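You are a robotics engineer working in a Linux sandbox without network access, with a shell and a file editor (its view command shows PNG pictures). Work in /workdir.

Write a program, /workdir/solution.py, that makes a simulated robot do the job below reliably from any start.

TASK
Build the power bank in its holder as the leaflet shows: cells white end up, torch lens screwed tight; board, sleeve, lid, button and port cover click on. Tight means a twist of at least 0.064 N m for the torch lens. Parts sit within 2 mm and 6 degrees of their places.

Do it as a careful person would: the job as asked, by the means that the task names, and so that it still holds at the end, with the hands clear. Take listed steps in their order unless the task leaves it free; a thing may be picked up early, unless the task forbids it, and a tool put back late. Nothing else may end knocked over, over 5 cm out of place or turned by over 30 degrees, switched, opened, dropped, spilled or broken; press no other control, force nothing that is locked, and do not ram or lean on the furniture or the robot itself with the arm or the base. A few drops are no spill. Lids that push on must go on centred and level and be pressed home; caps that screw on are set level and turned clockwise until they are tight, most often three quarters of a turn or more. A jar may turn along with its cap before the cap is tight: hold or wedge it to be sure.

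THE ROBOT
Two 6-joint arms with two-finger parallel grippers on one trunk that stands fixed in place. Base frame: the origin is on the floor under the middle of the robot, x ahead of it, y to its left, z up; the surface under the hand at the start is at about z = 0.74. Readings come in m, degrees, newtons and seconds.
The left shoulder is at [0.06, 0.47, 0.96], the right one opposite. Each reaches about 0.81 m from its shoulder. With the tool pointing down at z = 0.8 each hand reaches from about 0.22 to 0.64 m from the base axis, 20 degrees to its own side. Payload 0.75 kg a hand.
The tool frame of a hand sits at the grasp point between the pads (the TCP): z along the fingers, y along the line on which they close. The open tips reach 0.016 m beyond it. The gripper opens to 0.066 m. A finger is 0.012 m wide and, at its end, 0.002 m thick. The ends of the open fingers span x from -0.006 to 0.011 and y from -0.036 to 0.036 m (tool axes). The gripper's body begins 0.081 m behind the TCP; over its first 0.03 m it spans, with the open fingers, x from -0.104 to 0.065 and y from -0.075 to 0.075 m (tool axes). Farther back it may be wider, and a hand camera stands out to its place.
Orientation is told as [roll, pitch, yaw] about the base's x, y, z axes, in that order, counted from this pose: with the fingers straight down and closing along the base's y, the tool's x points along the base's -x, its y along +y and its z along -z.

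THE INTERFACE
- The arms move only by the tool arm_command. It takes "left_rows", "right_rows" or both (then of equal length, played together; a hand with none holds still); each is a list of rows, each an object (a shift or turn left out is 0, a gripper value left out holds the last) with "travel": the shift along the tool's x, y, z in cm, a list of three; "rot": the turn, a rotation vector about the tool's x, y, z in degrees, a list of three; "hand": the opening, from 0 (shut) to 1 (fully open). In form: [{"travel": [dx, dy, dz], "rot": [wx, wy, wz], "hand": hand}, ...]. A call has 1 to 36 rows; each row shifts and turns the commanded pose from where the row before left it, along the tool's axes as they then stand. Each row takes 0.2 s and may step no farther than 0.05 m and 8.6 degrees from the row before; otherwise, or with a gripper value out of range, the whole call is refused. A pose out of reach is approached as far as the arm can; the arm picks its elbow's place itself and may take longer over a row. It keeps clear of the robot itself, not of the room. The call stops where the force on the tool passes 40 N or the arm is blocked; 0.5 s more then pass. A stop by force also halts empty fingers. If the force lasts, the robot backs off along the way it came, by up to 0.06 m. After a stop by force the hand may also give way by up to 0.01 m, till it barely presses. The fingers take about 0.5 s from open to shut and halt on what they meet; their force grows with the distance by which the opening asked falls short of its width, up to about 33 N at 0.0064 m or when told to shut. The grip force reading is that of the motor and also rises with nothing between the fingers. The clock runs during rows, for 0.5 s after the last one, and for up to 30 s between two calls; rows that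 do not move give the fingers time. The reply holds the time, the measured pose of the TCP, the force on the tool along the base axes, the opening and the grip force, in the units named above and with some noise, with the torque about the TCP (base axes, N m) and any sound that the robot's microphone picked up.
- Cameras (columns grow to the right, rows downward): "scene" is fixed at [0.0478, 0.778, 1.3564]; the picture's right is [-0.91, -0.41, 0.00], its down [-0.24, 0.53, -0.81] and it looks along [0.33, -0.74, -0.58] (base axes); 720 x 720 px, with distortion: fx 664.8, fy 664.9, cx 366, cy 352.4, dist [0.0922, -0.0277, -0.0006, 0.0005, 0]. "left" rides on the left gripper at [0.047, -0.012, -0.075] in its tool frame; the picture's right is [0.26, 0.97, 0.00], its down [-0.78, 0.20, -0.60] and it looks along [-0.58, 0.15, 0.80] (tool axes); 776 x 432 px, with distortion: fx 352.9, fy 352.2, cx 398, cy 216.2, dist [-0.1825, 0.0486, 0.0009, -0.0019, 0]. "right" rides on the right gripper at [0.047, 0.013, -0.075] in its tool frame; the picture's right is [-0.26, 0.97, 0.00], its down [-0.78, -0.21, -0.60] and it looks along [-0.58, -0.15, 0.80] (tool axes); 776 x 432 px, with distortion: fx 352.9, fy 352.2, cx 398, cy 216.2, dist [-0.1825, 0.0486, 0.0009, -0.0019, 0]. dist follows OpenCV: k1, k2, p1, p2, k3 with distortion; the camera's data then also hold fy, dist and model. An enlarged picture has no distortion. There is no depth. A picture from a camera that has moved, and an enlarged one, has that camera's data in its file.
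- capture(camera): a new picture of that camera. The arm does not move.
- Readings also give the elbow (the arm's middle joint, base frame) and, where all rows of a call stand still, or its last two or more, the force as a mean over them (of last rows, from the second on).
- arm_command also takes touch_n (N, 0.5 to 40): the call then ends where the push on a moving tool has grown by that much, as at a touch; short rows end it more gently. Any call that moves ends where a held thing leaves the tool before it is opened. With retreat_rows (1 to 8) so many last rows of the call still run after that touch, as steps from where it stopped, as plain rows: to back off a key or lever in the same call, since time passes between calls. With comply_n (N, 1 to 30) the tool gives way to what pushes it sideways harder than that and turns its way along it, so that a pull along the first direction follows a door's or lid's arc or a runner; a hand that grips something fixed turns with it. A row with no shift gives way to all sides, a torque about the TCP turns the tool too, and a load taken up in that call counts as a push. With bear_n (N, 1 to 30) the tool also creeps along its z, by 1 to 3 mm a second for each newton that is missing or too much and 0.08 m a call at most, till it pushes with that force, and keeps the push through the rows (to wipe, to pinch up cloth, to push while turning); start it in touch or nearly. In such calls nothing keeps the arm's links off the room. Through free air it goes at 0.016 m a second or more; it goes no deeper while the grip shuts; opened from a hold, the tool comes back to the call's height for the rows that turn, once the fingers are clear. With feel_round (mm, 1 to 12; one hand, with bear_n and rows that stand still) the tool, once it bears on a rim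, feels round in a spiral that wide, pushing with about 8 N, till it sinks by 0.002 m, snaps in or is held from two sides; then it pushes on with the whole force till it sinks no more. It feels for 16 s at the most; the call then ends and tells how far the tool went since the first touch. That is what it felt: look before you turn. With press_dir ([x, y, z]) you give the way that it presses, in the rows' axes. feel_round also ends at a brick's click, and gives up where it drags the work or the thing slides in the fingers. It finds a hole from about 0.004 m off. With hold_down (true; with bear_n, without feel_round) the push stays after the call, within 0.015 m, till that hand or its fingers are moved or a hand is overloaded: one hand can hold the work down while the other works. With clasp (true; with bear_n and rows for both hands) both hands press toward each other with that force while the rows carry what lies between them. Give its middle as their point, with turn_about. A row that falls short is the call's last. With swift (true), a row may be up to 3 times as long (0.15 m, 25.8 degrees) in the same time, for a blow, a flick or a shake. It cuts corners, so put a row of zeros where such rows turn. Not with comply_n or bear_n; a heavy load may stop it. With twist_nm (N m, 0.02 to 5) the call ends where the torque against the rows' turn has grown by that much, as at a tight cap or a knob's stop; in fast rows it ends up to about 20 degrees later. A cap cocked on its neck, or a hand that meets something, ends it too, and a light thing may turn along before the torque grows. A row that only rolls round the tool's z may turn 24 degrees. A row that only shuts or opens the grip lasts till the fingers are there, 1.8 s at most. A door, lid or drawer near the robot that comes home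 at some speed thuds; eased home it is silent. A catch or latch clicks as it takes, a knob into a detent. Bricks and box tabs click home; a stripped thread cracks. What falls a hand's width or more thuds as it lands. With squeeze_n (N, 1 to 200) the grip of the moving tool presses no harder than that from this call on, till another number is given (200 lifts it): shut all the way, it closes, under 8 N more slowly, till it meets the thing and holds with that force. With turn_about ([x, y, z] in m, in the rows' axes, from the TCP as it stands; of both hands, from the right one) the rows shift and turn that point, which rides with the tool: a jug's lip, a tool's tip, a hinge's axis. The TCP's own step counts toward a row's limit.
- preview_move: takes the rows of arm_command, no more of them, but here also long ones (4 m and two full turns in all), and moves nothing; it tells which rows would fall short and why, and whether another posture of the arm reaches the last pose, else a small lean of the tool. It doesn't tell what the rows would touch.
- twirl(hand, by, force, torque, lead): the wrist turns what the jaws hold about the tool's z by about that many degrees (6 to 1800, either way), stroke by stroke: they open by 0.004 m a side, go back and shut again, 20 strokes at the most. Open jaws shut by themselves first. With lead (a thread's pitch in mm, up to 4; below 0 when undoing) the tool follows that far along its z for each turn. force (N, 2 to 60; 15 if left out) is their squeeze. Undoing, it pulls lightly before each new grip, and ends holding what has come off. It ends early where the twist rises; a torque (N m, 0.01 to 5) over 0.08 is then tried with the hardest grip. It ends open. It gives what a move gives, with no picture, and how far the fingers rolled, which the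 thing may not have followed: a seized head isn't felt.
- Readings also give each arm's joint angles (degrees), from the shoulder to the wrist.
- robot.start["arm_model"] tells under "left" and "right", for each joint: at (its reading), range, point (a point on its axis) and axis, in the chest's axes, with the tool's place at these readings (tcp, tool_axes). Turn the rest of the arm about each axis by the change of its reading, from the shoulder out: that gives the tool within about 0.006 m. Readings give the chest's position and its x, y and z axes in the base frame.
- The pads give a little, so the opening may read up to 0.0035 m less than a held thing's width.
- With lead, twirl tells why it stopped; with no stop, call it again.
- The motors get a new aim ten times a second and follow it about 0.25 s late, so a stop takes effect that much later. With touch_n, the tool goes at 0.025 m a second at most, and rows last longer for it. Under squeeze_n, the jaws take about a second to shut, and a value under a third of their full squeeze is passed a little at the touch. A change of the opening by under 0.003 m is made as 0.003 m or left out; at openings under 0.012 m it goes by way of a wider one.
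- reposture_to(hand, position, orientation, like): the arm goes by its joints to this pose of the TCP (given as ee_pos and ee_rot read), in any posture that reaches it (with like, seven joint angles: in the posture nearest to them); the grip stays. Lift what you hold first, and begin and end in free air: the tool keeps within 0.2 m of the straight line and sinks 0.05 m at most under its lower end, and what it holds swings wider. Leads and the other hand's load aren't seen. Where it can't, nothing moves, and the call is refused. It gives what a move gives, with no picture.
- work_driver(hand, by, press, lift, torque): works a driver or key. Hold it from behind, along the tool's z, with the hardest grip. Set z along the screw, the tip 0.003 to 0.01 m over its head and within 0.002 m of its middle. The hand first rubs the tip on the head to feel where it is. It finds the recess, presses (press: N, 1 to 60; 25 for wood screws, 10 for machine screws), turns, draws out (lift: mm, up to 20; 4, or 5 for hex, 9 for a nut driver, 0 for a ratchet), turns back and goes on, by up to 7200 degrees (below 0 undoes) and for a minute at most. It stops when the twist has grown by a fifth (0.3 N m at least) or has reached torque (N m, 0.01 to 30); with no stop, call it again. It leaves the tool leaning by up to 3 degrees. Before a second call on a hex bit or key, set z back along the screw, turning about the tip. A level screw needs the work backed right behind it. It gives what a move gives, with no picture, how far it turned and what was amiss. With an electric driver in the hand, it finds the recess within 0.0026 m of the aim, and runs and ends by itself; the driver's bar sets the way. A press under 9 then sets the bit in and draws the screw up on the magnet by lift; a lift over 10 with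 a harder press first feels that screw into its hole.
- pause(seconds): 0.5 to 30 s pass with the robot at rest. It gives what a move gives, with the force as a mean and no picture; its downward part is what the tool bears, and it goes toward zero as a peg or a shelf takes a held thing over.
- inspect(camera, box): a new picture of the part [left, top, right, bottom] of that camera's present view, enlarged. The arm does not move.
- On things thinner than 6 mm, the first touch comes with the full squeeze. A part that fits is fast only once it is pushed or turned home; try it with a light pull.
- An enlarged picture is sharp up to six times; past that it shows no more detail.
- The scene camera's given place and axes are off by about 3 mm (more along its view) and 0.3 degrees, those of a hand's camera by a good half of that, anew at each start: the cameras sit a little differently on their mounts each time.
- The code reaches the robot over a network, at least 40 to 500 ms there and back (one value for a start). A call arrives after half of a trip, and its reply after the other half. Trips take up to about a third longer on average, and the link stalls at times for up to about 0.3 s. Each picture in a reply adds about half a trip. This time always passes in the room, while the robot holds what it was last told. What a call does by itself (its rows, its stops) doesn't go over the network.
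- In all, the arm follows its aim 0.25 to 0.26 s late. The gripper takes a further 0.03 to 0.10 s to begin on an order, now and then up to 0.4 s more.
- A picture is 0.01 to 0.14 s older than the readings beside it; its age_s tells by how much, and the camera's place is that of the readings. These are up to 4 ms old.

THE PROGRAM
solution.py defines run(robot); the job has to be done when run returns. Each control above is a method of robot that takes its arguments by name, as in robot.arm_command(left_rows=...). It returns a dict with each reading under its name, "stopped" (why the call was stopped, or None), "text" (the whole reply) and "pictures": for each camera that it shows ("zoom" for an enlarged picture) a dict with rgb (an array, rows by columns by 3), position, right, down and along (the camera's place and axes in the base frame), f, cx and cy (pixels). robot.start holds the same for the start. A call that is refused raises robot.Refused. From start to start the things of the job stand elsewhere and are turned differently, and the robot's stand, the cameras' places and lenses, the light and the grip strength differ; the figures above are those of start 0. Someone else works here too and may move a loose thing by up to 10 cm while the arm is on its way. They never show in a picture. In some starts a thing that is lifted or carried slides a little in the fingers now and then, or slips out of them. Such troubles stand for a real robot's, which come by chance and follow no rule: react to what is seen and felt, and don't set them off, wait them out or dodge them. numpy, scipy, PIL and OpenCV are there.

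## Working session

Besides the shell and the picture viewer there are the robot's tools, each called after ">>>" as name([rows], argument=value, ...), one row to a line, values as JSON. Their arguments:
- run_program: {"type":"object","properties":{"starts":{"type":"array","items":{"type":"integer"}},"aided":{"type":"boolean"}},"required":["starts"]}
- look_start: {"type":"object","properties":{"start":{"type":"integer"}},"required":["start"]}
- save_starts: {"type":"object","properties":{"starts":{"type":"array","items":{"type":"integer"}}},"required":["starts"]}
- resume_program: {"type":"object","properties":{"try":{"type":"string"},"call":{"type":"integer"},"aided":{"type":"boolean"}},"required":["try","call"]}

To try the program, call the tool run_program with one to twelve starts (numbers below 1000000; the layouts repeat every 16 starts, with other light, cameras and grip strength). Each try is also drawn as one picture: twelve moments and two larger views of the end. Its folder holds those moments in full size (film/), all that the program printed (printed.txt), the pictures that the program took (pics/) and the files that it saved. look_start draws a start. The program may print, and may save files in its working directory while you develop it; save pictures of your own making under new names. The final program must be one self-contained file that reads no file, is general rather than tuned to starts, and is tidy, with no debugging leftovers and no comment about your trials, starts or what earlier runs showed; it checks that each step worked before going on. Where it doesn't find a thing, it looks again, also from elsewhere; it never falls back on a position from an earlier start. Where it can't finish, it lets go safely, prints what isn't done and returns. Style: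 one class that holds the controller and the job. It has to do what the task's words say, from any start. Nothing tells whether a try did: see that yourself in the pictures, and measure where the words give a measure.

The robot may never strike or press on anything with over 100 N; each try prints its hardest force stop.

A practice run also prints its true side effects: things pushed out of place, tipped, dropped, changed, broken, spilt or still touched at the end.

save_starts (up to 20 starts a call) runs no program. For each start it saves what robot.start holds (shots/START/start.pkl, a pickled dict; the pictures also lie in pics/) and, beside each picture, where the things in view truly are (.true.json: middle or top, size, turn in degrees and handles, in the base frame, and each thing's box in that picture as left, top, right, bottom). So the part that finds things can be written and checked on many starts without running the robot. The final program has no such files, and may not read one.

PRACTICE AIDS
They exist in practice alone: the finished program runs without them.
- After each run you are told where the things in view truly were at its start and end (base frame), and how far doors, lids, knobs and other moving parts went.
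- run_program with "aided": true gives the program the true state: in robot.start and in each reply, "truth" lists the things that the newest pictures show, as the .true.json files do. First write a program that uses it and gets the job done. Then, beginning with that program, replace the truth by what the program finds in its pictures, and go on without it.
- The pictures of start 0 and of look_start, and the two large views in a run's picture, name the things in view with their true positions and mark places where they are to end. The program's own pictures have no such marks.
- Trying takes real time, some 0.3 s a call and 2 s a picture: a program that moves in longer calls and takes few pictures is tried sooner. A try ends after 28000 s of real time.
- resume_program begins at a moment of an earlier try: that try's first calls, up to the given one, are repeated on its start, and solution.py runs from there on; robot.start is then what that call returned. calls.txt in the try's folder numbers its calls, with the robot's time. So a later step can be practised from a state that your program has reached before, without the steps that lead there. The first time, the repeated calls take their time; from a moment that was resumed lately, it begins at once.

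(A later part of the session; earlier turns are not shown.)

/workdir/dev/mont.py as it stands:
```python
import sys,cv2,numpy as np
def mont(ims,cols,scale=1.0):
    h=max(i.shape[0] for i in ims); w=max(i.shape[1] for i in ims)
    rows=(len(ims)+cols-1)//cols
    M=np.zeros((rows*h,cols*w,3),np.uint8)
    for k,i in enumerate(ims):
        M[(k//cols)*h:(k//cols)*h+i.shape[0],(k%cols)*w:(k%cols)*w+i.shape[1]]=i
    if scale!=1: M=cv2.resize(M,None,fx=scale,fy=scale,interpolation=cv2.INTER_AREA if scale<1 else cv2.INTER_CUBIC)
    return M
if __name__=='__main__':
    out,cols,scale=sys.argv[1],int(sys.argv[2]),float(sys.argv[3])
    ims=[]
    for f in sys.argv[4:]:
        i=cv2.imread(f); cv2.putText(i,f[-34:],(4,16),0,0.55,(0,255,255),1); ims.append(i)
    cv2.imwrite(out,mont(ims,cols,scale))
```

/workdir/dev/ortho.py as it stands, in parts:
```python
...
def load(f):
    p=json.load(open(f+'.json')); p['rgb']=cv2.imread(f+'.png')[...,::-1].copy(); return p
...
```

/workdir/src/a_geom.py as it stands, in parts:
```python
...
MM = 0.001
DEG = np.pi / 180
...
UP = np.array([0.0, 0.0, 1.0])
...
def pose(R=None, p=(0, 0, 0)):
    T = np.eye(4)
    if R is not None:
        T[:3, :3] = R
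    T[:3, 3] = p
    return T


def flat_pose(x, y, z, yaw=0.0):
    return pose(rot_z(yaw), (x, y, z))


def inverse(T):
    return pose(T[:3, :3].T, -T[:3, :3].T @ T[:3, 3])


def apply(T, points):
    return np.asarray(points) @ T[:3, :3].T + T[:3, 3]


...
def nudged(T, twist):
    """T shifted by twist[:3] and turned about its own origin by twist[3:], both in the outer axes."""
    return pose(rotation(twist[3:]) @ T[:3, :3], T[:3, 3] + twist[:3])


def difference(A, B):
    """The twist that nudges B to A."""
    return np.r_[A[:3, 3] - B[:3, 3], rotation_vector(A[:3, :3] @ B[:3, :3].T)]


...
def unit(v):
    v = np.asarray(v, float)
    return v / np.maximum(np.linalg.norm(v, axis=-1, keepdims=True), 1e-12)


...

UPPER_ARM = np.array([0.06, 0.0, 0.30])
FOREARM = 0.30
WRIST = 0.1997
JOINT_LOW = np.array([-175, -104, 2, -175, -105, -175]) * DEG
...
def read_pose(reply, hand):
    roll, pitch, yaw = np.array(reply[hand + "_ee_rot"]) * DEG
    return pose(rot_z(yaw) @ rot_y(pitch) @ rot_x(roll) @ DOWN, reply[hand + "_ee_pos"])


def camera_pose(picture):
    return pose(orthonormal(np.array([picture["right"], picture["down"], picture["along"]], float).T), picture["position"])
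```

View /workdir/dev/v/a.png

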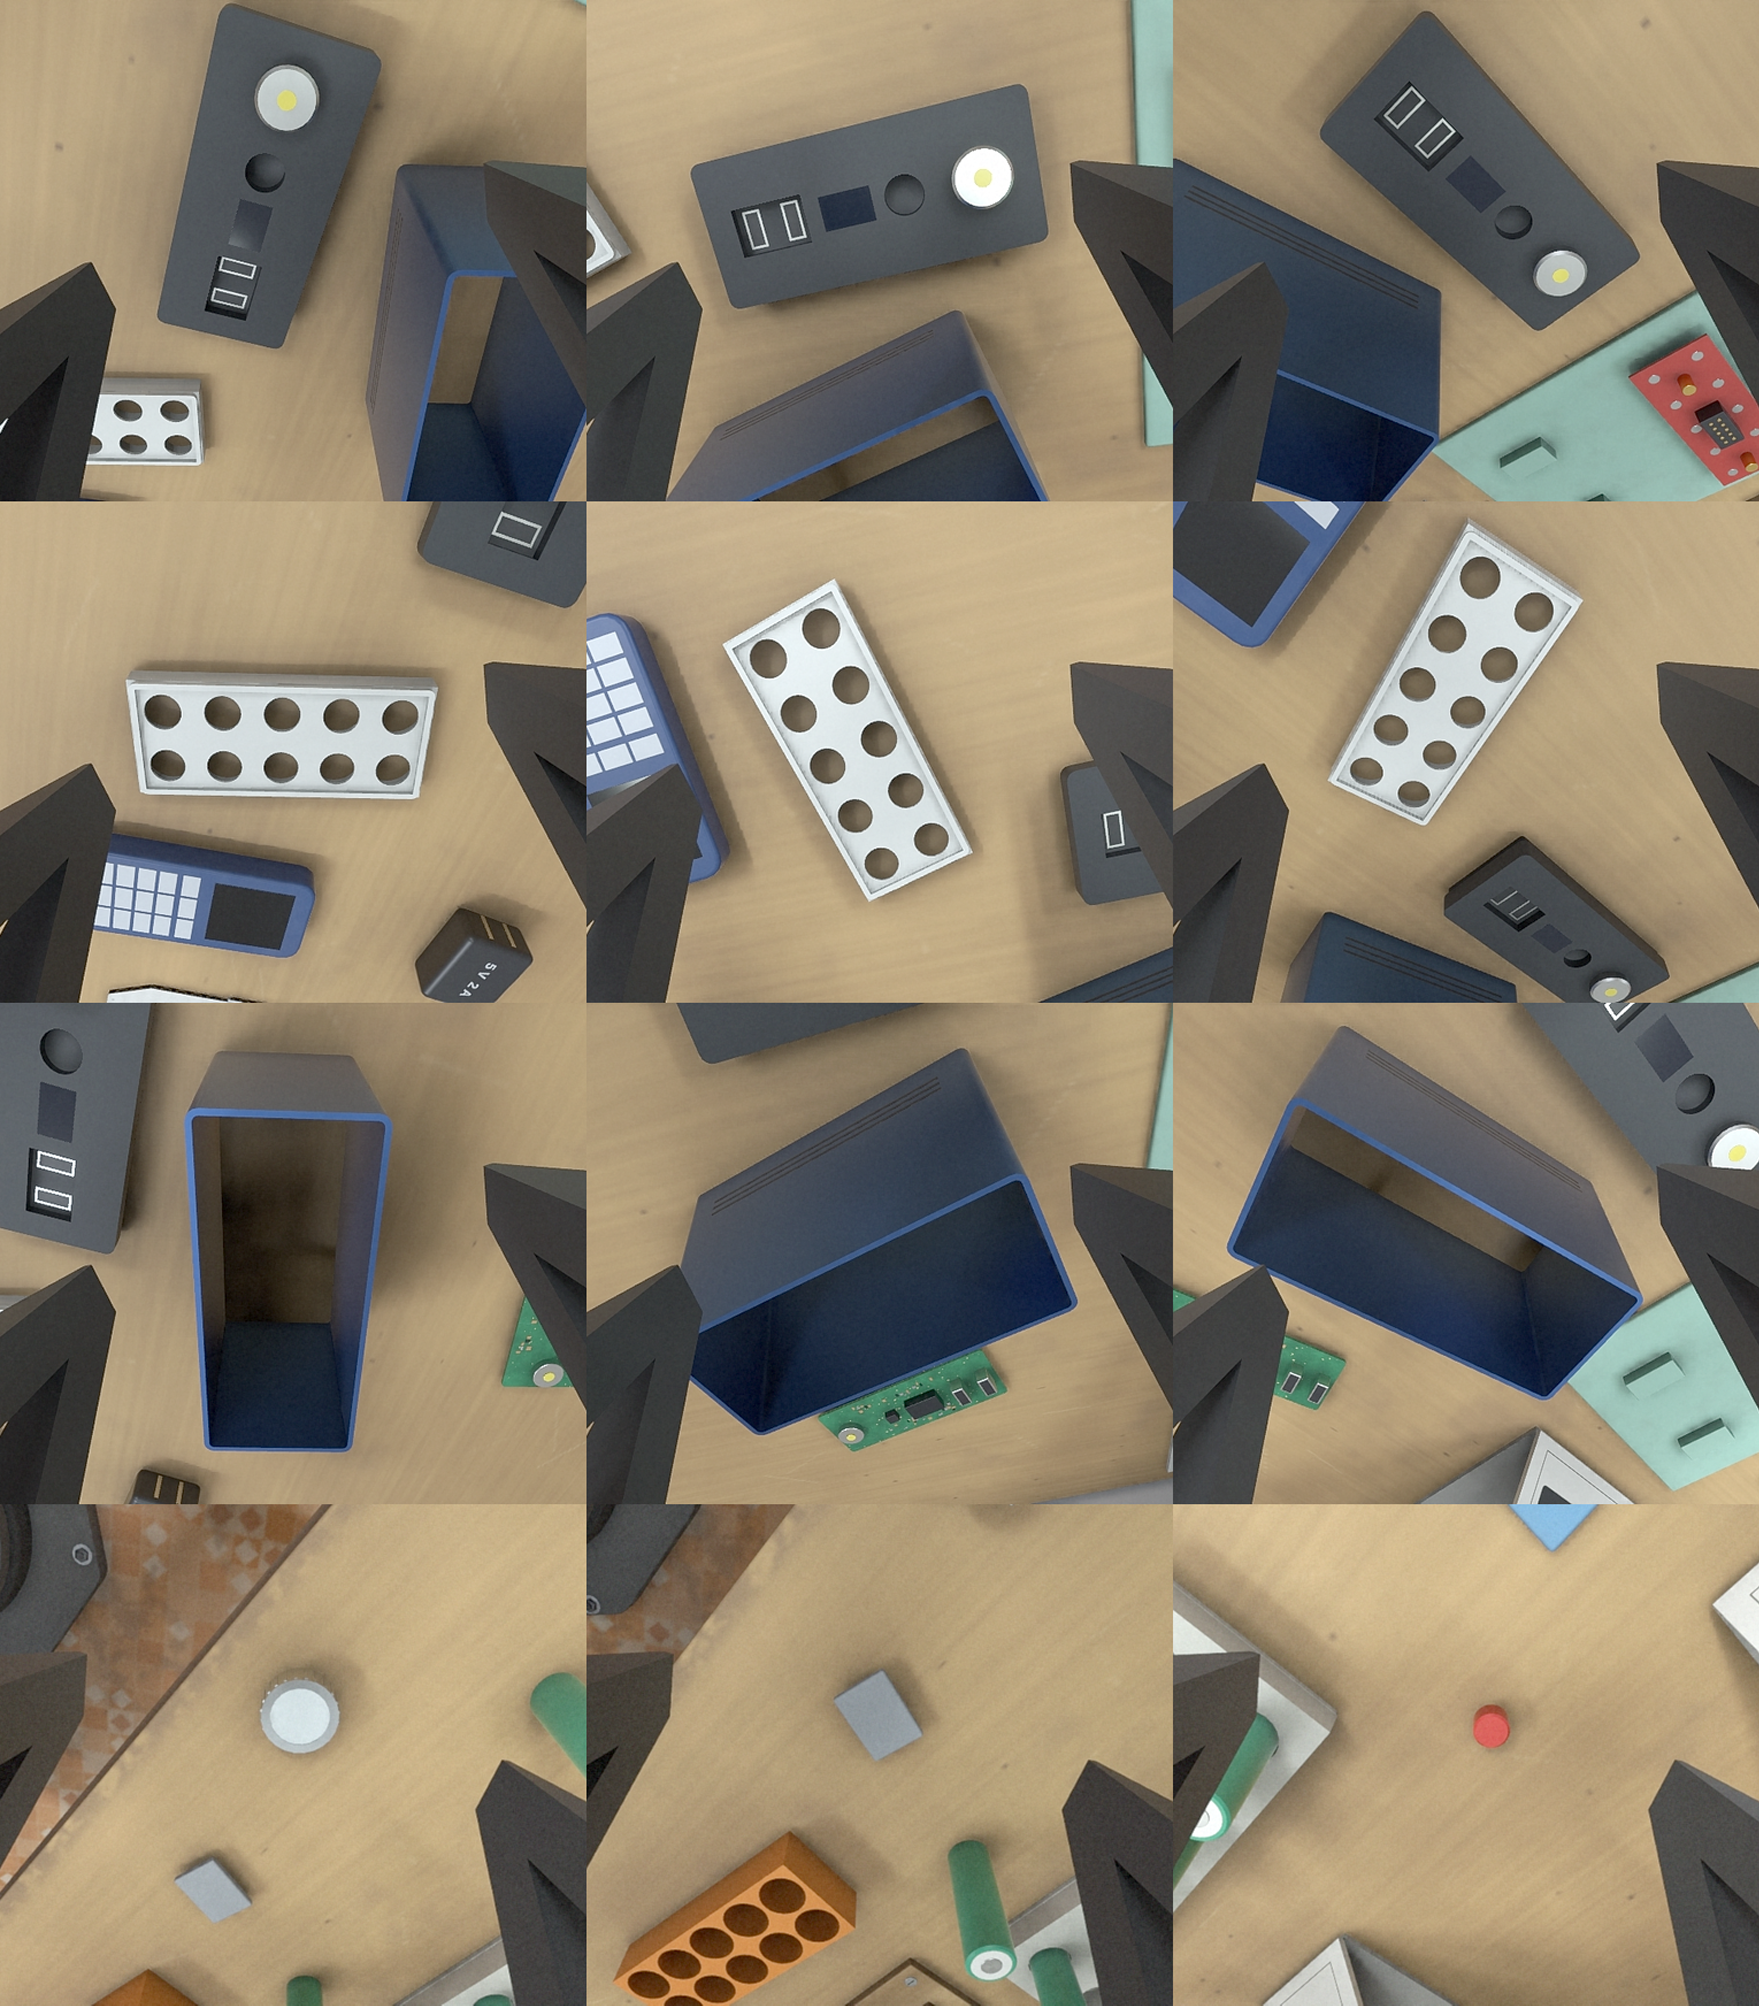

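```bash
cd /workdir; sed -i 's/UPPER_ARM = np.array(\[0.06, 0.0, 0.30\])/UPPER_ARM = np.array([0.05955, 0.0, 0.30])/; s/^WRIST = 0.1997$/WRIST = 0.19974/' src/a_geom.py
cat > src/b_shapes.py <<'E'

# ---------------------------------------------------------------- shapes
# A shape is a list of pieces, in mm, with its origin under its middle and x along its length.
# An edge carries a tint: weights of log R, G, B that give more on its inner side than on its outer.

BRIGHT, DARK = (0.33, 0.34, 0.33), (-0.33, -0.34, -0.33)
RED, UNRED = (1, -1, 0), (-1, 1, 0)
BLUE, UNBLUE = (-1, 0, 1), (1, 0, -1)
GREEN, YELLOW, PALE = (-1, 1, 0), (0.5, 0.5, -1), (0, 0, 1)


def oblong(length, width, corner=0.0, at=(0, 0), step=2.0):
    """Points and outward normals along the straight sides of a rectangle."""
    points, normals = [], []
    for normal, offset, span in (((1, 0), length, width), ((-1, 0), length, width),
                                 ((0, 1), width, length), ((0, -1), width, length)):
        half = span / 2 - corner - 0.8
        along = np.linspace(-half, half, max(2, int(round(span / step - 0.1))))
        points.append(np.array(normal) * offset / 2 + np.outer(along, normal[::-1]) + at)
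        normals.append(np.tile(normal, (len(along), 1)))
    return np.vstack(points), np.vstack(normals).astype(float)


def circles(diameter, places=((0, 0),), count=20, gap=0.0):
    """Points and outward normals round circles, leaving out what lies within gap of their x axis."""
    angle = (np.arange(count) + 0.5) * 2 * np.pi / count
    normals = np.c_[np.cos(angle), np.sin(angle)]
    normals = normals[np.abs(normals[:, 1]) >= gap]
    return np.vstack([normals * diameter / 2 + p for p in places]), np.tile(normals, (len(places), 1))


def raised(xy, z):
    return np.c_[xy, np.full(len(xy), float(z))]


def top_edge(loop, z, outline, crease=None):
    """The edge of a top face: outline where the side face is hidden, crease where it shows."""
    side = raised(loop[1], 0)
    return Record(kind="edge", point=raised(loop[0], z) * MM, out=side, face=np.tile(UP, (len(side), 1)),
                  other=side, tints=(outline, crease))


def marking(loop, z, tint):
    return top_edge(loop, z, tint, tint)


def foot_edge(loop, z, tint):
    side = raised(loop[1], 0)
    down = np.tile(-UP, (len(side), 1))
    return Record(kind="edge", point=raised(loop[0], z) * MM, out=down, face=side, other=down, tints=(tint, None))


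def flanks(diameter, low, high, tint, places=((0, 0),), step=2.0):
    """The outline of upright cylinders, which depends on the view."""
    heights = np.linspace(low, high, max(2, int(round((high - low) / step - 0.1))))
    return Record(kind="flank", axis=np.array([(x, y, z) for x, y in places for z in heights]) * MM,
                  radius=diameter / 2 * MM, tints=(tint, None))


def corners(length, width, corner=0.0):
    return [(sx * (length / 2 - corner), sy * (width / 2 - corner)) for sx, sy in ((1, 1), (-1, 1), (-1, -1), (1, -1))]


def prism(normals, offsets, low, high, at):
    normals = np.vstack([raised(normals, 0), UP, -UP])
    return Record(kind="solid", normals=normals, offsets=(np.r_[offsets, high, -low] + normals[:, :2] @ at) * MM)


def block(length, width, low, high, corner=0.0, at=(0, 0)):
    angle = np.arange(8) * np.pi / 4
    normals = np.c_[np.cos(angle), np.sin(angle)]
    return prism(normals, np.abs(normals) @ (length / 2 - corner, width / 2 - corner) + corner, low, high, at)


def drum(diameter, low, high, at=(0, 0)):
    angle = np.arange(16) * np.pi / 8
    return prism(np.c_[np.cos(angle), np.sin(angle)], np.full(16, 0.49 * diameter), low, high, at)


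def hole_places(pitch=21.0):
    return [(i * pitch, j * pitch) for j in (0.5, -0.5) for i in range(-2, 3)]

E
cat > dev/shapes_dev.py <<'E'
DIM=dict(sx=144.,sy=75.,sd=6.4,sz=6.2,hz=5.,hl=160.,hw=91.,tl=111.,tw=48.,tz=19.,til=108.,tiw=45.,tbl=114.,tbw=51.,tbz=12.,
 dl=107.,dw=44.,dh=24.,dd=19.,cd=18.,ch=65.,cw=14.,cb=7.,ct=17.,bl=106.,bw=43.,bh=1.6,bp=12.,bz=1.9,
 rl=100.,rw=38.,rh=1.6,rd=5.,rdz=1.9,rcl=24.,rcw=12.,rcz=9.6,rpx=34.,rpd=6.,rpz=9.6,
 sl=107.,sw=44.,sh=11.,shd=13.,shz=8.,sfz=8.,srl=105.,srw=42.,sil=101.,siw=39.,
 vl=114.,vw=51.,vh=82.,vil=111.,viw=48.,vc=3.,
 ll=114.,lw=51.,lh=17.,lc=3.,lbx=-36.,lbd=20.,lbz=22.,lbt=18.,lyd=6.,lyz=22.3,lhx=-13.,lhd=13.,lpx=35.,lpl=24.,lpw=17.,lwx=7.,lwl=18.,lww=12.,lsz=5.,
 ol=96.,ow=38.,oh=5.6,oc=2.,obx=-36.,obd=14.,obz=10.,oyd=5.,oyz=11.,ocl=18.,ocw=12.,ocz=12.,ocx=0.,
 nd=26.,nh=12.,ng=20.,kl=28.,kw=21.,kh=8.,kt=2.5,ud=12.,uh=10.,ut=10.)
def shapes(D):
    D=Record(**D); S={}; H=hole_places()
    screws=corners(D.sx,D.sy)
    S['holder']=[top_edge(circles(D.sd,screws),D.sz,BLUE),foot_edge(circles(D.sd,screws),D.hz,BLUE),
        top_edge(oblong(D.tl,D.tw,2),D.tz,DARK),
        block(D.tl,D.tw,5,D.tz,2),block(D.tbl,D.tbw,5,D.tbz,3),block(91,68,0,10.5),block(132,40,0,10.5)]
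    S['deep']=[top_edge(oblong(D.dl,D.dw),D.dh,RED,BRIGHT),foot_edge(oblong(D.dl,D.dw),0,RED),marking(circles(D.dd,H),D.dh,DARK),
        flanks(0.1,2,22,RED,corners(D.dl,D.dw)),block(D.dl,D.dw,0,D.dh)]
    S['cell']=[flanks(D.cd,3,62,GREEN),foot_edge(circles(D.cd),0.5,GREEN),marking(circles(D.cw),D.ch,(1,0,0)),top_edge(circles(D.ct),D.ch-0.3,GREEN),drum(D.cd,0,D.ch)]
    S['blue']=[top_edge(oblong(D.bl,D.bw),D.bh,BLUE),foot_edge(oblong(D.bl,D.bw),0,BLUE),marking(circles(D.bp,H,gap=0.55),D.bz,(1,0,0)),block(D.bl,D.bw,0,D.bh)]
    posts=[(D.rpx,0),(-D.rpx,0)]
    S['red']=[top_edge(oblong(D.rl,D.rw),D.rh,RED),foot_edge(oblong(D.rl,D.rw),0,RED),marking(circles(D.rd,H,10),D.rdz,UNRED),
        top_edge(oblong(D.rcl,D.rcw),D.rcz,(-1,0,0)),foot_edge(oblong(D.rcl,D.rcw),D.rh,(-1,0,0)),top_edge(circles(D.rpd,posts,12),D.rpz,UNRED),
        block(D.rl,D.rw,0,D.rh),block(D.rcl,D.rcw,0,D.rcz)]+[drum(D.rpd,0,D.rpz,p) for p in posts]
    S['shallow']=[marking(circles(D.shd,H),D.shz,DARK),foot_edge(oblong(D.sl,D.sw),0,BLUE),top_edge(oblong(D.srl,D.srw,2),D.sh,BLUE),
        block(D.sl,D.sw,0,D.shz),block(D.srl,2,0,D.sh,at=(0,20.3)),block(D.srl,2,0,D.sh,at=(0,-20.3)),block(2,D.srw,0,D.sh,at=(51.5,0)),block(2,D.srw,0,D.sh,at=(-51.5,0))]
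    S['sleeve']=[top_edge(oblong(D.vl,D.vw,3),D.vh,BLUE,PALE),marking(oblong(D.vil,D.viw,2),D.vh,(0,0,-1)),foot_edge(oblong(D.vl,D.vw,3),0,BLUE),
        flanks(2*D.vc,3,79,BLUE,corners(D.vl,D.vw,D.vc)),block(D.vl,D.vw,0,D.vh,D.vc)]
    S['lid']=[top_edge(oblong(D.ll,D.lw,3),D.lh,DARK,BRIGHT),foot_edge(oblong(D.ll,D.lw,3),D.lsz,DARK),
        top_edge(circles(D.lbd,[(D.lbx,0)],24),D.lbz-0.5,BRIGHT),marking(circles(D.lyd,[(D.lbx,0)],16),D.lyz,YELLOW),
        top_edge(circles(D.lhd,[(D.lhx,0)]),D.lh,DARK),top_edge(oblong(D.lpl,D.lpw,at=(D.lpx,0)),D.lh,DARK),
        block(D.ll,D.lw,D.lsz,D.lh,D.lc),drum(D.lbd,0,D.lbz-0.5,(D.lbx,0))]
    S['board']=[top_edge(oblong(D.ol,D.ow,2),D.oh,GREEN),foot_edge(oblong(D.ol,D.ow,2),D.oh-1.6,GREEN),top_edge(circles(D.obd,[(D.obx,0)]),D.obz,RED),
        marking(circles(D.oyd,[(D.obx,0)],14),D.oyz,YELLOW),top_edge(oblong(D.ocl,D.ocw,at=(D.ocx,0)),D.ocz,RED),foot_edge(oblong(D.ocl,D.ocw,at=(D.ocx,0)),D.oh,RED),
        block(D.ol,D.ow,D.oh-1.6,D.oh,2),block(D.ocl,D.ocw,5,D.ocz,at=(D.ocx,0)),drum(D.obd,5,D.obz,(D.obx,0)),block(6,13,5,14,at=(24,0)),block(6,13,5,14,at=(38,0)),block(6,6,5,11,at=(-16,0))]
    S['lens']=[marking(circles(D.ng,count=32),D.nh,BRIGHT),top_edge(circles(D.nd,count=40),D.nh,BLUE,BLUE),drum(D.nd,0,D.nh)]
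    S['cover']=[top_edge(oblong(D.kl,D.kw,1,step=1),D.kh,BLUE),foot_edge(oblong(D.kl,D.kw,1,step=1),D.kh-D.kt,BLUE),block(D.kl,D.kw,D.kh-D.kt,D.kh,1)]
    S['button']=[top_edge(circles(D.ud,count=32),D.uh-0.5,RED),foot_edge(circles(D.ud,count=32),0,RED),flanks(D.ud,1,9,RED,step=1),drum(D.ud,0,D.uh)]
    return S
E
cat > src/c_vision.py <<'E'

# ---------------------------------------------------------------- fitting shapes to pictures

def make_view(picture, where, spread=None, screens=()):
    """A picture with its camera's pose, that pose's covariance, and the solids (camera axes) that block its sight."""
    rgb = picture["rgb"].astype(np.float32)
    return Record(rgb=rgb, f=np.array([picture["f"], picture.get("fy", picture["f"])]),
                  centre=np.array([picture["cx"], picture["cy"]]), dist=np.array(picture.get("dist", np.zeros(5)), float),
                  size=np.array(rgb.shape[1::-1]), pose=where, spread=spread, screens=list(screens), slopes={})


def to_pixels(view, local):
    """Pixels of points in the camera's axes; those outside the lens's field land far outside the picture."""
    xy = local[..., :2] / np.maximum(local[..., 2:], 1e-4)
    x, y = xy[..., 0], xy[..., 1]
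    k1, k2, p1, p2, k3 = view.dist
    r = np.minimum(x * x + y * y, 3.0)
    gain = 1 + r * (k1 + r * (k2 + r * k3))
    bent = np.stack([x * gain + 2 * p1 * x * y + p2 * (r + 2 * x * x), y * gain + p1 * (r + 2 * y * y) + 2 * p2 * x * y], -1)
    return np.clip(bent * view.f + view.centre, -9999, 9999)


def project(view, points):
    return to_pixels(view, apply(inverse(view.pose), points))


def in_picture(view, pixels, border=2):
    return ((pixels >= border) & (pixels <= view.size - 1 - border)).all(-1)


def sample(image, pixels):
    flat = pixels.reshape(-1, 2).astype(np.float32)
    columns = 512
    grid = np.zeros((-(-len(flat) // columns) * columns or columns, 2), np.float32)
    grid[:len(flat)] = flat
    out = cv2.remap(image, grid.reshape(-1, columns, 2), None, cv2.INTER_LINEAR, borderMode=cv2.BORDER_REPLICATE)
    return out.reshape(len(grid), -1)[:len(flat)].reshape(pixels.shape[:-1] + image.shape[2:])


def placed_solids(body, grow=0.0):
    R, p = body.pose[:3, :3], body.pose[:3, 3]
    return [(s.normals @ R.T, s.offsets + grow + s.normals @ R.T @ p) for s in body.shape if s.kind == "solid"]


def blocked(points, eye, solids):
    """Whether the line from each point to the eye passes through one of the convex solids."""
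    hidden = np.zeros(len(points), bool)
    for normals, offsets in solids:
        start, end = points @ normals.T - offsets, normals @ eye - offsets
        near = ~((start > 0) & (end > 0)).any(1) & ~hidden
        if near.any():
            start = start[near]
            with np.errstate(divide="ignore", invalid="ignore"):
                t = start / (start - end)
            hidden[near] = np.where(start > 0, t, 0).max(1) < np.where(end > 0, t, 1).min(1)
    return hidden


def out_of_sight(view, points, others=()):
    solids = [s for body in others for s in placed_solids(body)]
    return blocked(points, view.pose[:3, 3], solids) | blocked(apply(inverse(view.pose), points), np.zeros(3), view.screens)


def outline(view, body, others=()):
    """The points of a body's edges that the view shows, with their pixels, outward directions and tints."""
    eye = apply(inverse(body.pose), view.pose[:3, 3])
    found = []
    for number, piece in enumerate(body.shape):
        if piece.kind == "edge":
            sight = unit(eye - piece.point)
            facing, other = (sight * piece.face).sum(1) > 0.08, (sight * piece.other).sum(1) > 0
            for crease, tint in enumerate(piece.tints):
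                rows = np.flatnonzero(facing & (other == bool(crease)))
                if tint is not None and len(rows):
                    found.append((piece.point[rows], piece.out[rows], np.cross(piece.face[rows], piece.out[rows]), tint, number, rows))
        elif piece.kind == "flank":
            toward = raised((eye - piece.axis)[:, :2], 0)
            cosine = np.minimum(piece.radius / np.linalg.norm(toward, axis=1, keepdims=True), 1)
            for sign in (1, -1):
                out = unit(toward) * cosine + sign * np.cross(UP, unit(toward)) * np.sqrt(1 - cosine ** 2)
                rows = np.flatnonzero(cosine[:, 0] < 0.8)
                if len(rows):
                    found.append(((piece.axis + piece.radius * out)[rows], out[rows], np.tile(UP, (len(rows), 1)), piece.tints[0], number, rows))
    if not found:
        return None
    local, out, along = (np.vstack([f[k] for f in found]) for k in range(3))
    tint = np.vstack([np.tile(f[3], (len(f[0]), 1)) for f in found]).astype(np.float32)
    piece = np.concatenate([np.full(len(f[0]), f[4]) for f in found])
    row = np.concatenate([f[5] for f in found])
    points = apply(body.pose, local)
    pixels = project(view, points)
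    keep = in_picture(view, pixels, 4)
    keep[keep] = ~(out_of_sight(view, points[keep], [b for b in others if b is not body])
                   | blocked(points[keep], view.pose[:3, 3], placed_solids(body, -0.2 * MM)))
    if not keep.any():
        return None
    local, out, along, pixels = local[keep], out[keep], along[keep], pixels[keep]
    tangent = unit(project(view, apply(body.pose, local + 1e-5 * along)) - pixels)
    normal = np.c_[-tangent[:, 1], tangent[:, 0]]
    normal *= np.sign((normal * (project(view, apply(body.pose, local + 1e-5 * out)) - pixels)).sum(1))[:, None]
    return Record(local=local, pixels=pixels, normal=normal, tint=tint[keep], piece=piece[keep], row=row[keep], out=out[keep])


def find_edges(view, edges, reach):
    """How far along its normal each edge truly lies, in pixels, and how sure that is (0 to 1)."""
    steps = np.arange(-np.ceil(reach) - 2, np.ceil(reach) + 2.1, 0.5)
    tangent = np.c_[-edges.normal[:, 1], edges.normal[:, 0]]
    line = edges.pixels[:, None] + steps[:, None] * edges.normal[:, None]
    profile = sum(sample(view.rgb, line + k * tangent[:, None]) for k in (-1, 0, 1)) / 3
    level = (np.log(profile + 12) * edges.tint[:, None]).sum(-1)
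    drop = level[:, :-4] - level[:, 4:]
    peak = (drop[:, 1:-1] >= drop[:, :-2]) & (drop[:, 1:-1] > drop[:, 2:])
    merit = np.where(peak, np.sqrt(np.clip(drop[:, 1:-1], 0, 0.6)), 0) * np.exp(-0.5 * (steps[3:-3] / (0.7 * reach)) ** 2)
    rows = np.arange(len(profile))
    best = merit.argmax(1) + 1
    change = profile[:, :-4] - profile[:, 4:]
    slope = (change * change[rows, best][:, None]).sum(-1)
    around = np.clip(best[:, None] + np.arange(-1, 2), 1, slope.shape[1] - 2)
    top = around[rows, slope[rows[:, None], around].argmax(1)]
    a, b, c = (slope[rows, top + k] for k in (-1, 0, 1))
    offset = steps[top + 2] + 0.5 * np.clip(0.5 * (c - a) / np.maximum(2 * b - a - c, 1e-6), -1, 1)
    return offset, np.clip((drop[rows, best] - 0.03) / 0.07, 0, 1) * (merit.max(1) > 0)


def edge_motion(view, points, normal):
    """How each edge moves along its normal, in pixels, as its point shifts along the outer axes."""
    pixels = project(view, points)
    return np.stack([((project(view, points + 1e-6 * e) - pixels) * normal).sum(1) * 1e6 for e in np.eye(3)], 1)


def fit(views, bodies, others=(), reaches=(6, 4, 3, 2, 2)):
    """Moves the views and bodies that have a spread till the bodies' edges lie on those in the pictures.

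    Gives each node's covariance and information from the pictures, and for each body
    the number of edge points in sight and the share of them that were found.
    """
    nodes = [n for n in list(views) + list(bodies) if n.spread is not None]
    slot = {id(n): 6 * k for k, n in enumerate(nodes)}
    priors = [(n.pose.copy(), np.linalg.inv(n.spread)) for n in nodes]
    size = 6 * len(nodes)
    for reach in reaches:
        matches = []
        for view in views:
            for body in bodies:
                edges = outline(view, body, list(bodies) + list(others))
                if edges is not None:
                    offset, sure = find_edges(view, edges, reach)
                    edges.goal = (edges.pixels * edges.normal).sum(1) + offset
                    edges.groups = (edges.piece[:, None] == np.unique(edges.piece)).astype(float)
                    matches.append(Record(view=view, body=body, edges=edges, sure=sure, bloat=np.zeros(edges.groups.shape[1])))
        for scale in (0.6 * reach, 0.4 * reach, 0.3 * reach):
            H, g = np.zeros((size, size)), np.zeros(size)
            for m in matches:
                points = apply(m.body.pose, m.edges.local)
                miss = m.edges.goal - (project(m.view, points) * m.edges.normal).sum(1)
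                motion = edge_motion(m.view, points, m.edges.normal)
                J = np.zeros((len(points), size))
                for node, sign in ((m.view, -1), (m.body, 1)):
                    if node.spread is not None:
                        k = slot[id(node)]
                        J[:, k:k + 6] = sign * np.c_[motion, np.cross(points - node.pose[:3, 3], motion)]
                B = m.edges.groups
                for _ in range(2):
                    m.left = miss - B @ m.bloat
                    weight = m.sure / (1 + (m.left / scale) ** 2) ** 2 / 0.7 ** 2
                    firmness = weight @ B + 1 / 0.2 ** 2
                    m.bloat = (weight * miss) @ B / firmness
                JB = (J * weight[:, None]).T @ B
                H += (J * weight[:, None]).T @ J - (JB / firmness) @ JB.T
                g += J.T @ (weight * miss) - JB @ m.bloat
            seen = H.copy()
            for node, (prior, information) in zip(nodes, priors):
                k = slot[id(node)]
                H[k:k + 6, k:k + 6] += information
                g[k:k + 6] += information @ difference(prior, node.pose)
            step = np.linalg.solve(H, g) if size else g
            for node in nodes:
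                node.pose = nudged(node.pose, step[slot[id(node)]:slot[id(node)] + 6])
    covariance = np.linalg.inv(H) if size else H
    result = Record(spread={i: covariance[k:k + 6, k:k + 6] for i, k in slot.items()},
                    seen={i: seen[k:k + 6, k:k + 6] for i, k in slot.items()}, count={}, share={}, matches=matches)
    for body in bodies:
        good = [(m.sure > 0.3) & (np.abs(m.left) < 1.0) for m in matches if m.body is body]
        result.count[id(body)] = sum(len(x) for x in good)
        result.share[id(body)] = np.concatenate(good).mean() if good else 0.0
    return result


def slope_image(view, tint, blur):
    """The softly limited gradient of one tint, as two channels."""
    key = (tuple(tint), blur)
    if key not in view.slopes:
        level = cv2.GaussianBlur(np.log(view.rgb + 12) @ np.asarray(tint, np.float32), (0, 0), 0.8)
        slope = np.dstack([cv2.Sobel(level, cv2.CV_32F, 1, 0), cv2.Sobel(level, cv2.CV_32F, 0, 1)]) / 8
        slope /= np.sqrt((slope ** 2).sum(-1, keepdims=True) + 0.04 ** 2)
        view.slopes[key] = cv2.GaussianBlur(slope, (0, 0), blur)
    return view.slopes[key]


def best_shift(view, edge_sets, radius, blur=1.5):
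    """The shift in pixels at which the edges lie best on the picture's, and how well they do."""
    r = int(radius)
    score, count = np.zeros((2 * r + 1, 2 * r + 1), np.float32), 0
    for edges in edge_sets:
        for tint in np.unique(edges.tint, axis=0):
            image = cv2.copyMakeBorder(slope_image(view, tint, blur), r, r, r, r, cv2.BORDER_CONSTANT, value=0)
            rows = (edges.tint == tint).all(1)
            for (u, v), normal in zip(np.round(edges.pixels[rows]).astype(int), edges.normal[rows].astype(np.float32)):
                score -= image[v:v + 2 * r + 1, u:u + 2 * r + 1] @ normal
        count += len(edges.pixels)
    v, u = np.unravel_index(score.argmax(), score.shape)
    return np.array([u - r, v - r], float), score[v, u] / max(count, 1)


def aim_view(view, bodies, others, radius, turns):
    """Turns a roughly known view till the bodies lie about right in it."""
    start, best = view.pose, (-1, view.pose)
    middle = np.mean([b.pose[:3, 3] for b in bodies], 0)
    sight = unit(middle - start[:3, 3])
    for turn in turns:
        view.pose = nudged(start, np.r_[0, 0, 0, sight * turn])
        edge_sets = [e for e in (outline(view, b, list(bodies) + list(others)) for b in bodies) if e is not None]
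        if edge_sets:
            shift, score = best_shift(view, edge_sets, radius)
            if score > best[0]:
                points = apply(bodies[0].pose, edge_sets[0].local) if len(bodies) == 1 else middle[None]
                centre = points.mean(0)
                ray = unit(centre - start[:3, 3])
                across = np.linalg.svd(ray[None])[2][1:]
                motion = np.array([project(view, centre + 1e-5 * np.linalg.norm(centre - start[:3, 3]) * a) - project(view, centre) for a in across]) * 1e5
                best = (score, nudged(view.pose, np.r_[0, 0, 0, np.cross(np.linalg.solve(motion.T, shift) @ across, ray)]))
    view.pose = best[1]
    return best[0]


# ---------------------------------------------------------------- the gripper

TIP = 0.016


def finger_solids(opening, grow=1.5 * MM):
    """Each finger as two convex solids in the tool's axes."""
    solids = []
    for sign in (1, -1):
        for planes in (
                [((0, 0, 1), (0, 0, TIP)), ((0, 0, -1), (0, 0, -0.081)),
                 ((0, -1, 0.07), (0, -1.2 * MM, TIP)), ((0, 1, 0.45), (0, 0.8 * MM, TIP)), ((0, 1, 0), (0, 0.026, 0)),
                 ((1, 0, 0.30), (0.008, 0, TIP)), ((-1, 0, 0.30), (-0.003, 0, TIP))],
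                [((0, 0, 1), (0, 0, -0.038)), ((0, 0, -1), (0, 0, -0.081)), ((0, -1, 0), (0, 0.003, 0)),
                 ((0, 1, 0), (0, 0.026, 0)), ((1, 0, 0), (0.032, 0, 0)), ((1, 0, 0.9), (0.024, 0, -0.038)),
                 ((-1, 0, 0), (-0.030, 0, 0))]):
            normals = unit([n for n, _ in planes]) * (1, sign, 1)
            points = (np.array([p for _, p in planes]) + (0, opening / 2, 0)) * (1, sign, 1)
            solids.append((normals, (normals * points).sum(1) + grow))
    return solids


def finger_screens(opening, mount):
    return [(n @ mount[:3, :3], d - n @ mount[:3, 3]) for n, d in finger_solids(opening)]

E
sed -i 's/((0, -1, 0.07), (0, -1.2 \* MM, TIP))/((0, -1, -0.07), (0, -1.2 * MM, TIP))/' src/c_vision.py
cat > dev/lib.py <<'E'
import sys,os,json,pickle
sys.path.insert(0,'/workdir/dev')
from mont import mont
for f in ('src/a_geom.py','src/b_shapes.py','src/c_vision.py','dev/shapes_dev.py','dev/bot.py'): exec(compile(open('/workdir/'+f).read(),f,'exec'))
np.set_printoptions(suppress=True,precision=3,linewidth=170)
NAMES={'blue contact plate':'blue','deep cell frame':'deep','round cell':'cell','shallow cell frame':'shallow','red contact plate':'red','charger board':'board','power bank sleeve':'sleeve','power bank lid':'lid'}
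def diag(t,r):
    return np.diag(np.r_[np.ones(3)*t*MM,np.ones(3)*r*DEG]**2)
def draw(view,bodies,others=(),scale=1,gamma=0.7,res=None,fingers=True):
    im=(255*(view.rgb[...,::-1]/255.)**gamma).astype(np.uint8)
    if fingers and view.screens:
        u,v=np.meshgrid(np.arange(0,view.size[0],2),np.arange(0,view.size[1],2))
        K=np.array([[view.f[0],0,view.centre[0]],[0,view.f[1],view.centre[1]],[0,0,1]])
        xy=cv2.undistortPointsIter(np.c_[u.ravel(),v.ravel()].astype(float)[:,None],K,view.dist,None,None,(3,30,1e-6))[:,0]
        m=blocked(np.c_[xy,np.ones(len(xy))],np.zeros(3),view.screens).reshape(u.shape).astype(np.uint8)
        cs,_=cv2.findContours(m,cv2.RETR_LIST,cv2.CHAIN_APPROX_NONE); cv2.drawContours(im,[c*2 for c in cs],-1,(255,255,0),1)
    im=cv2.resize(im,None,fx=scale,fy=scale,interpolation=cv2.INTER_CUBIC)
    for b in bodies:
        e=outline(view,b,list(bodies)+list(others))
        if e is None: continue
        off,sure=find_edges(view,e,2)
        for p,o,s in zip(e.pixels,off,sure):
            q=((p+0.5)*scale-0.5)*16
            cv2.circle(im,(int(q[0]),int(q[1])),16,(0,255,0) if s>0.3 and abs(o)<1 else (0,0,255),-1,cv2.LINE_AA,4)
    return im
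E
cat > dev/t1.py <<'E'
exec(open('/workdir/dev/lib.py').read())
S=shapes(DIM)
st,log=pickle.load(open('runs/007_start1/log.pkl','rb'))
bodies=[Record(name=NAMES[t['name']],pose=flat_pose(*t['centre'][:2],t['foot_top_z'][0],t['yaw']*DEG),spread=None) for t in st['truth']]
bodies+=[Record(name=n,pose=flat_pose(x,y,0.74,a*DEG),spread=None) for n,x,y,a in(('lid',0.49,-0.225,-90),('holder',0.529,0.098,-90),('lens',0.357,0.345,0),('cover',0.383,0.262,0),('button',0.615,0.432,0))]
for b in bodies: b.shape=S[b.name]
P=[l for l in log if l[0]=='pic']
ims=[]
for i in (0,3,14,36,70,74):
    l=P[i]; h=l[1]; p=l[3]; M=inverse(read_pose(st,h))@camera_pose(st['pictures'][h])
    v=make_view(p,camera_pose(p),None,finger_screens(l[4][h+'_width'],M))
    ims.append(draw(v,bodies))
cv2.imwrite('dev/v/a.png',mont(ims,2))
E
python3 dev/t1.py
```

```text
Traceback (most recent call last):
  File "/workdir/dev/t1.py", line 12, in <module>
    ims.append(draw(v,bodies))
               ~~~~^^^^^^^^^^
  File "<string>", line 19, in draw
  File "src/c_vision.py", line 101, in outline
    return Record(local=local, pixels=pixels, normal=normal, tint=tint[keep], piece=piece[keep], row=row[keep], out=out[keep])
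                                                                                                                    ~~~^^^^^^
IndexError: boolean index did not match indexed array along axis 0; size of axis is 66 but size of corresponding boolean axis is 452
```

View /workdir/dev/v/a.png

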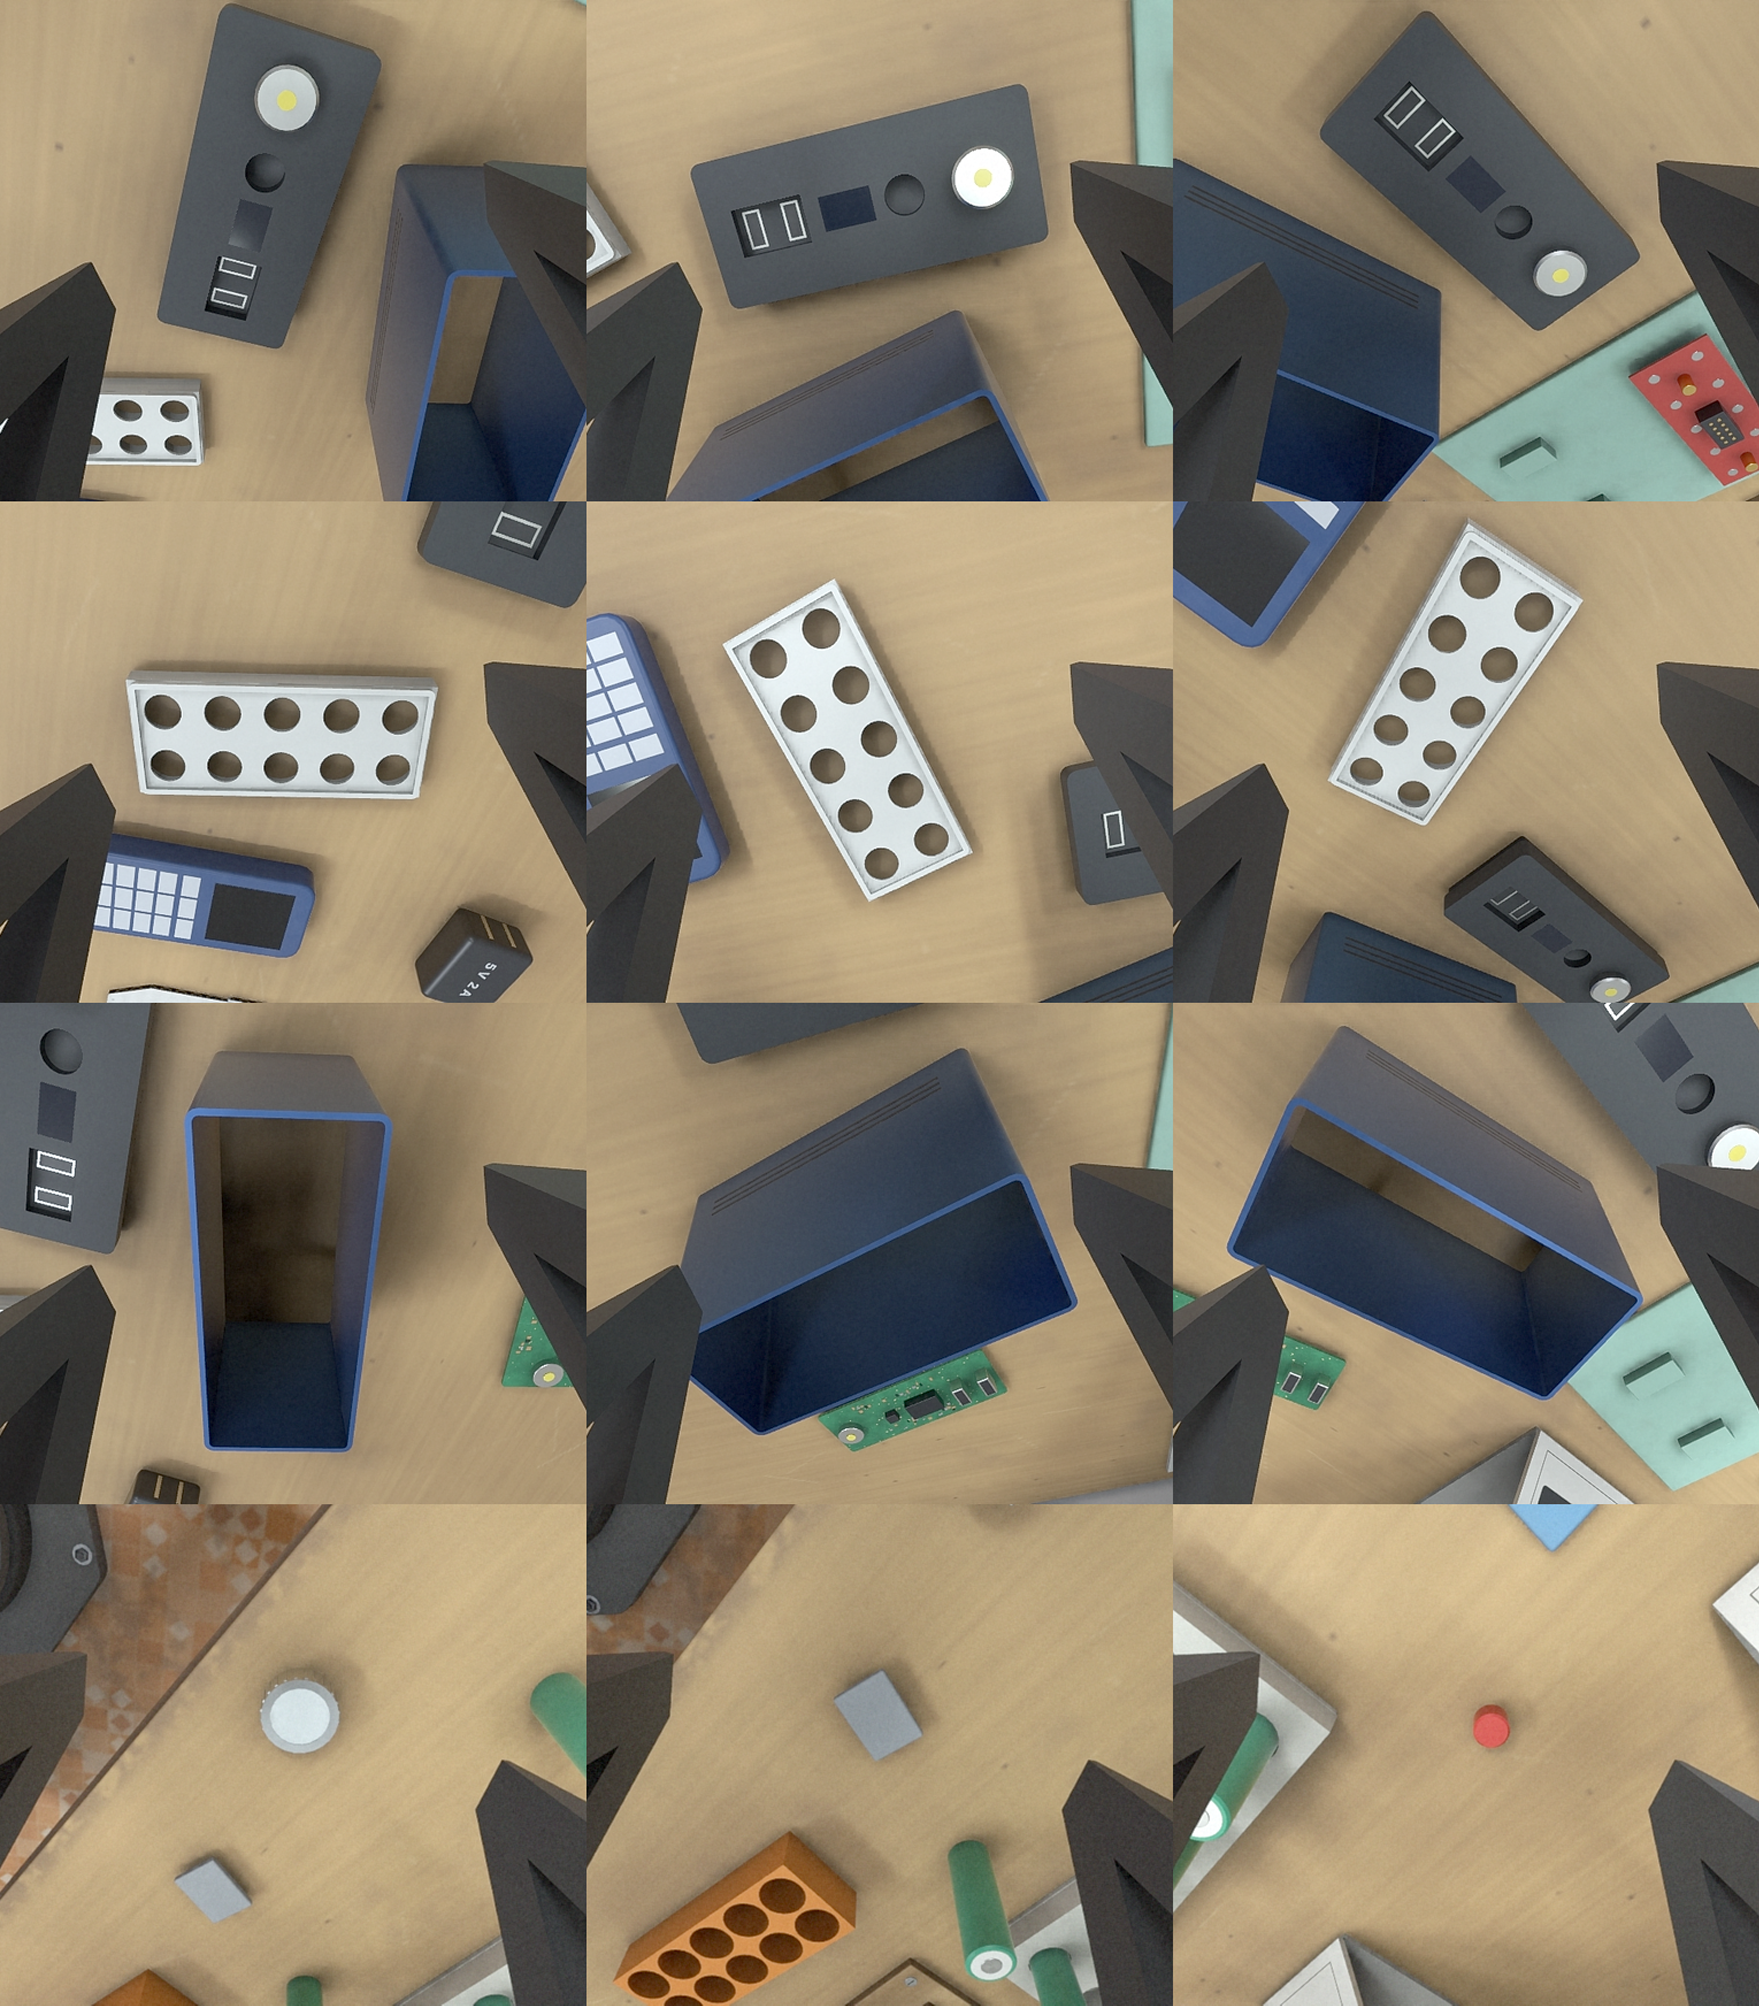

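```bash
cd /workdir; sed -i 's/, row=row\[keep\], out=out\[keep\])/, row=row[keep], out=out)/' src/c_vision.py; echo "
if os.path.exists('/workdir/dev/v/a.png'): os.remove('/workdir/dev/v/a.png')" >> dev/lib.py; python3 dev/t1.py
```

```text
(no output)
```

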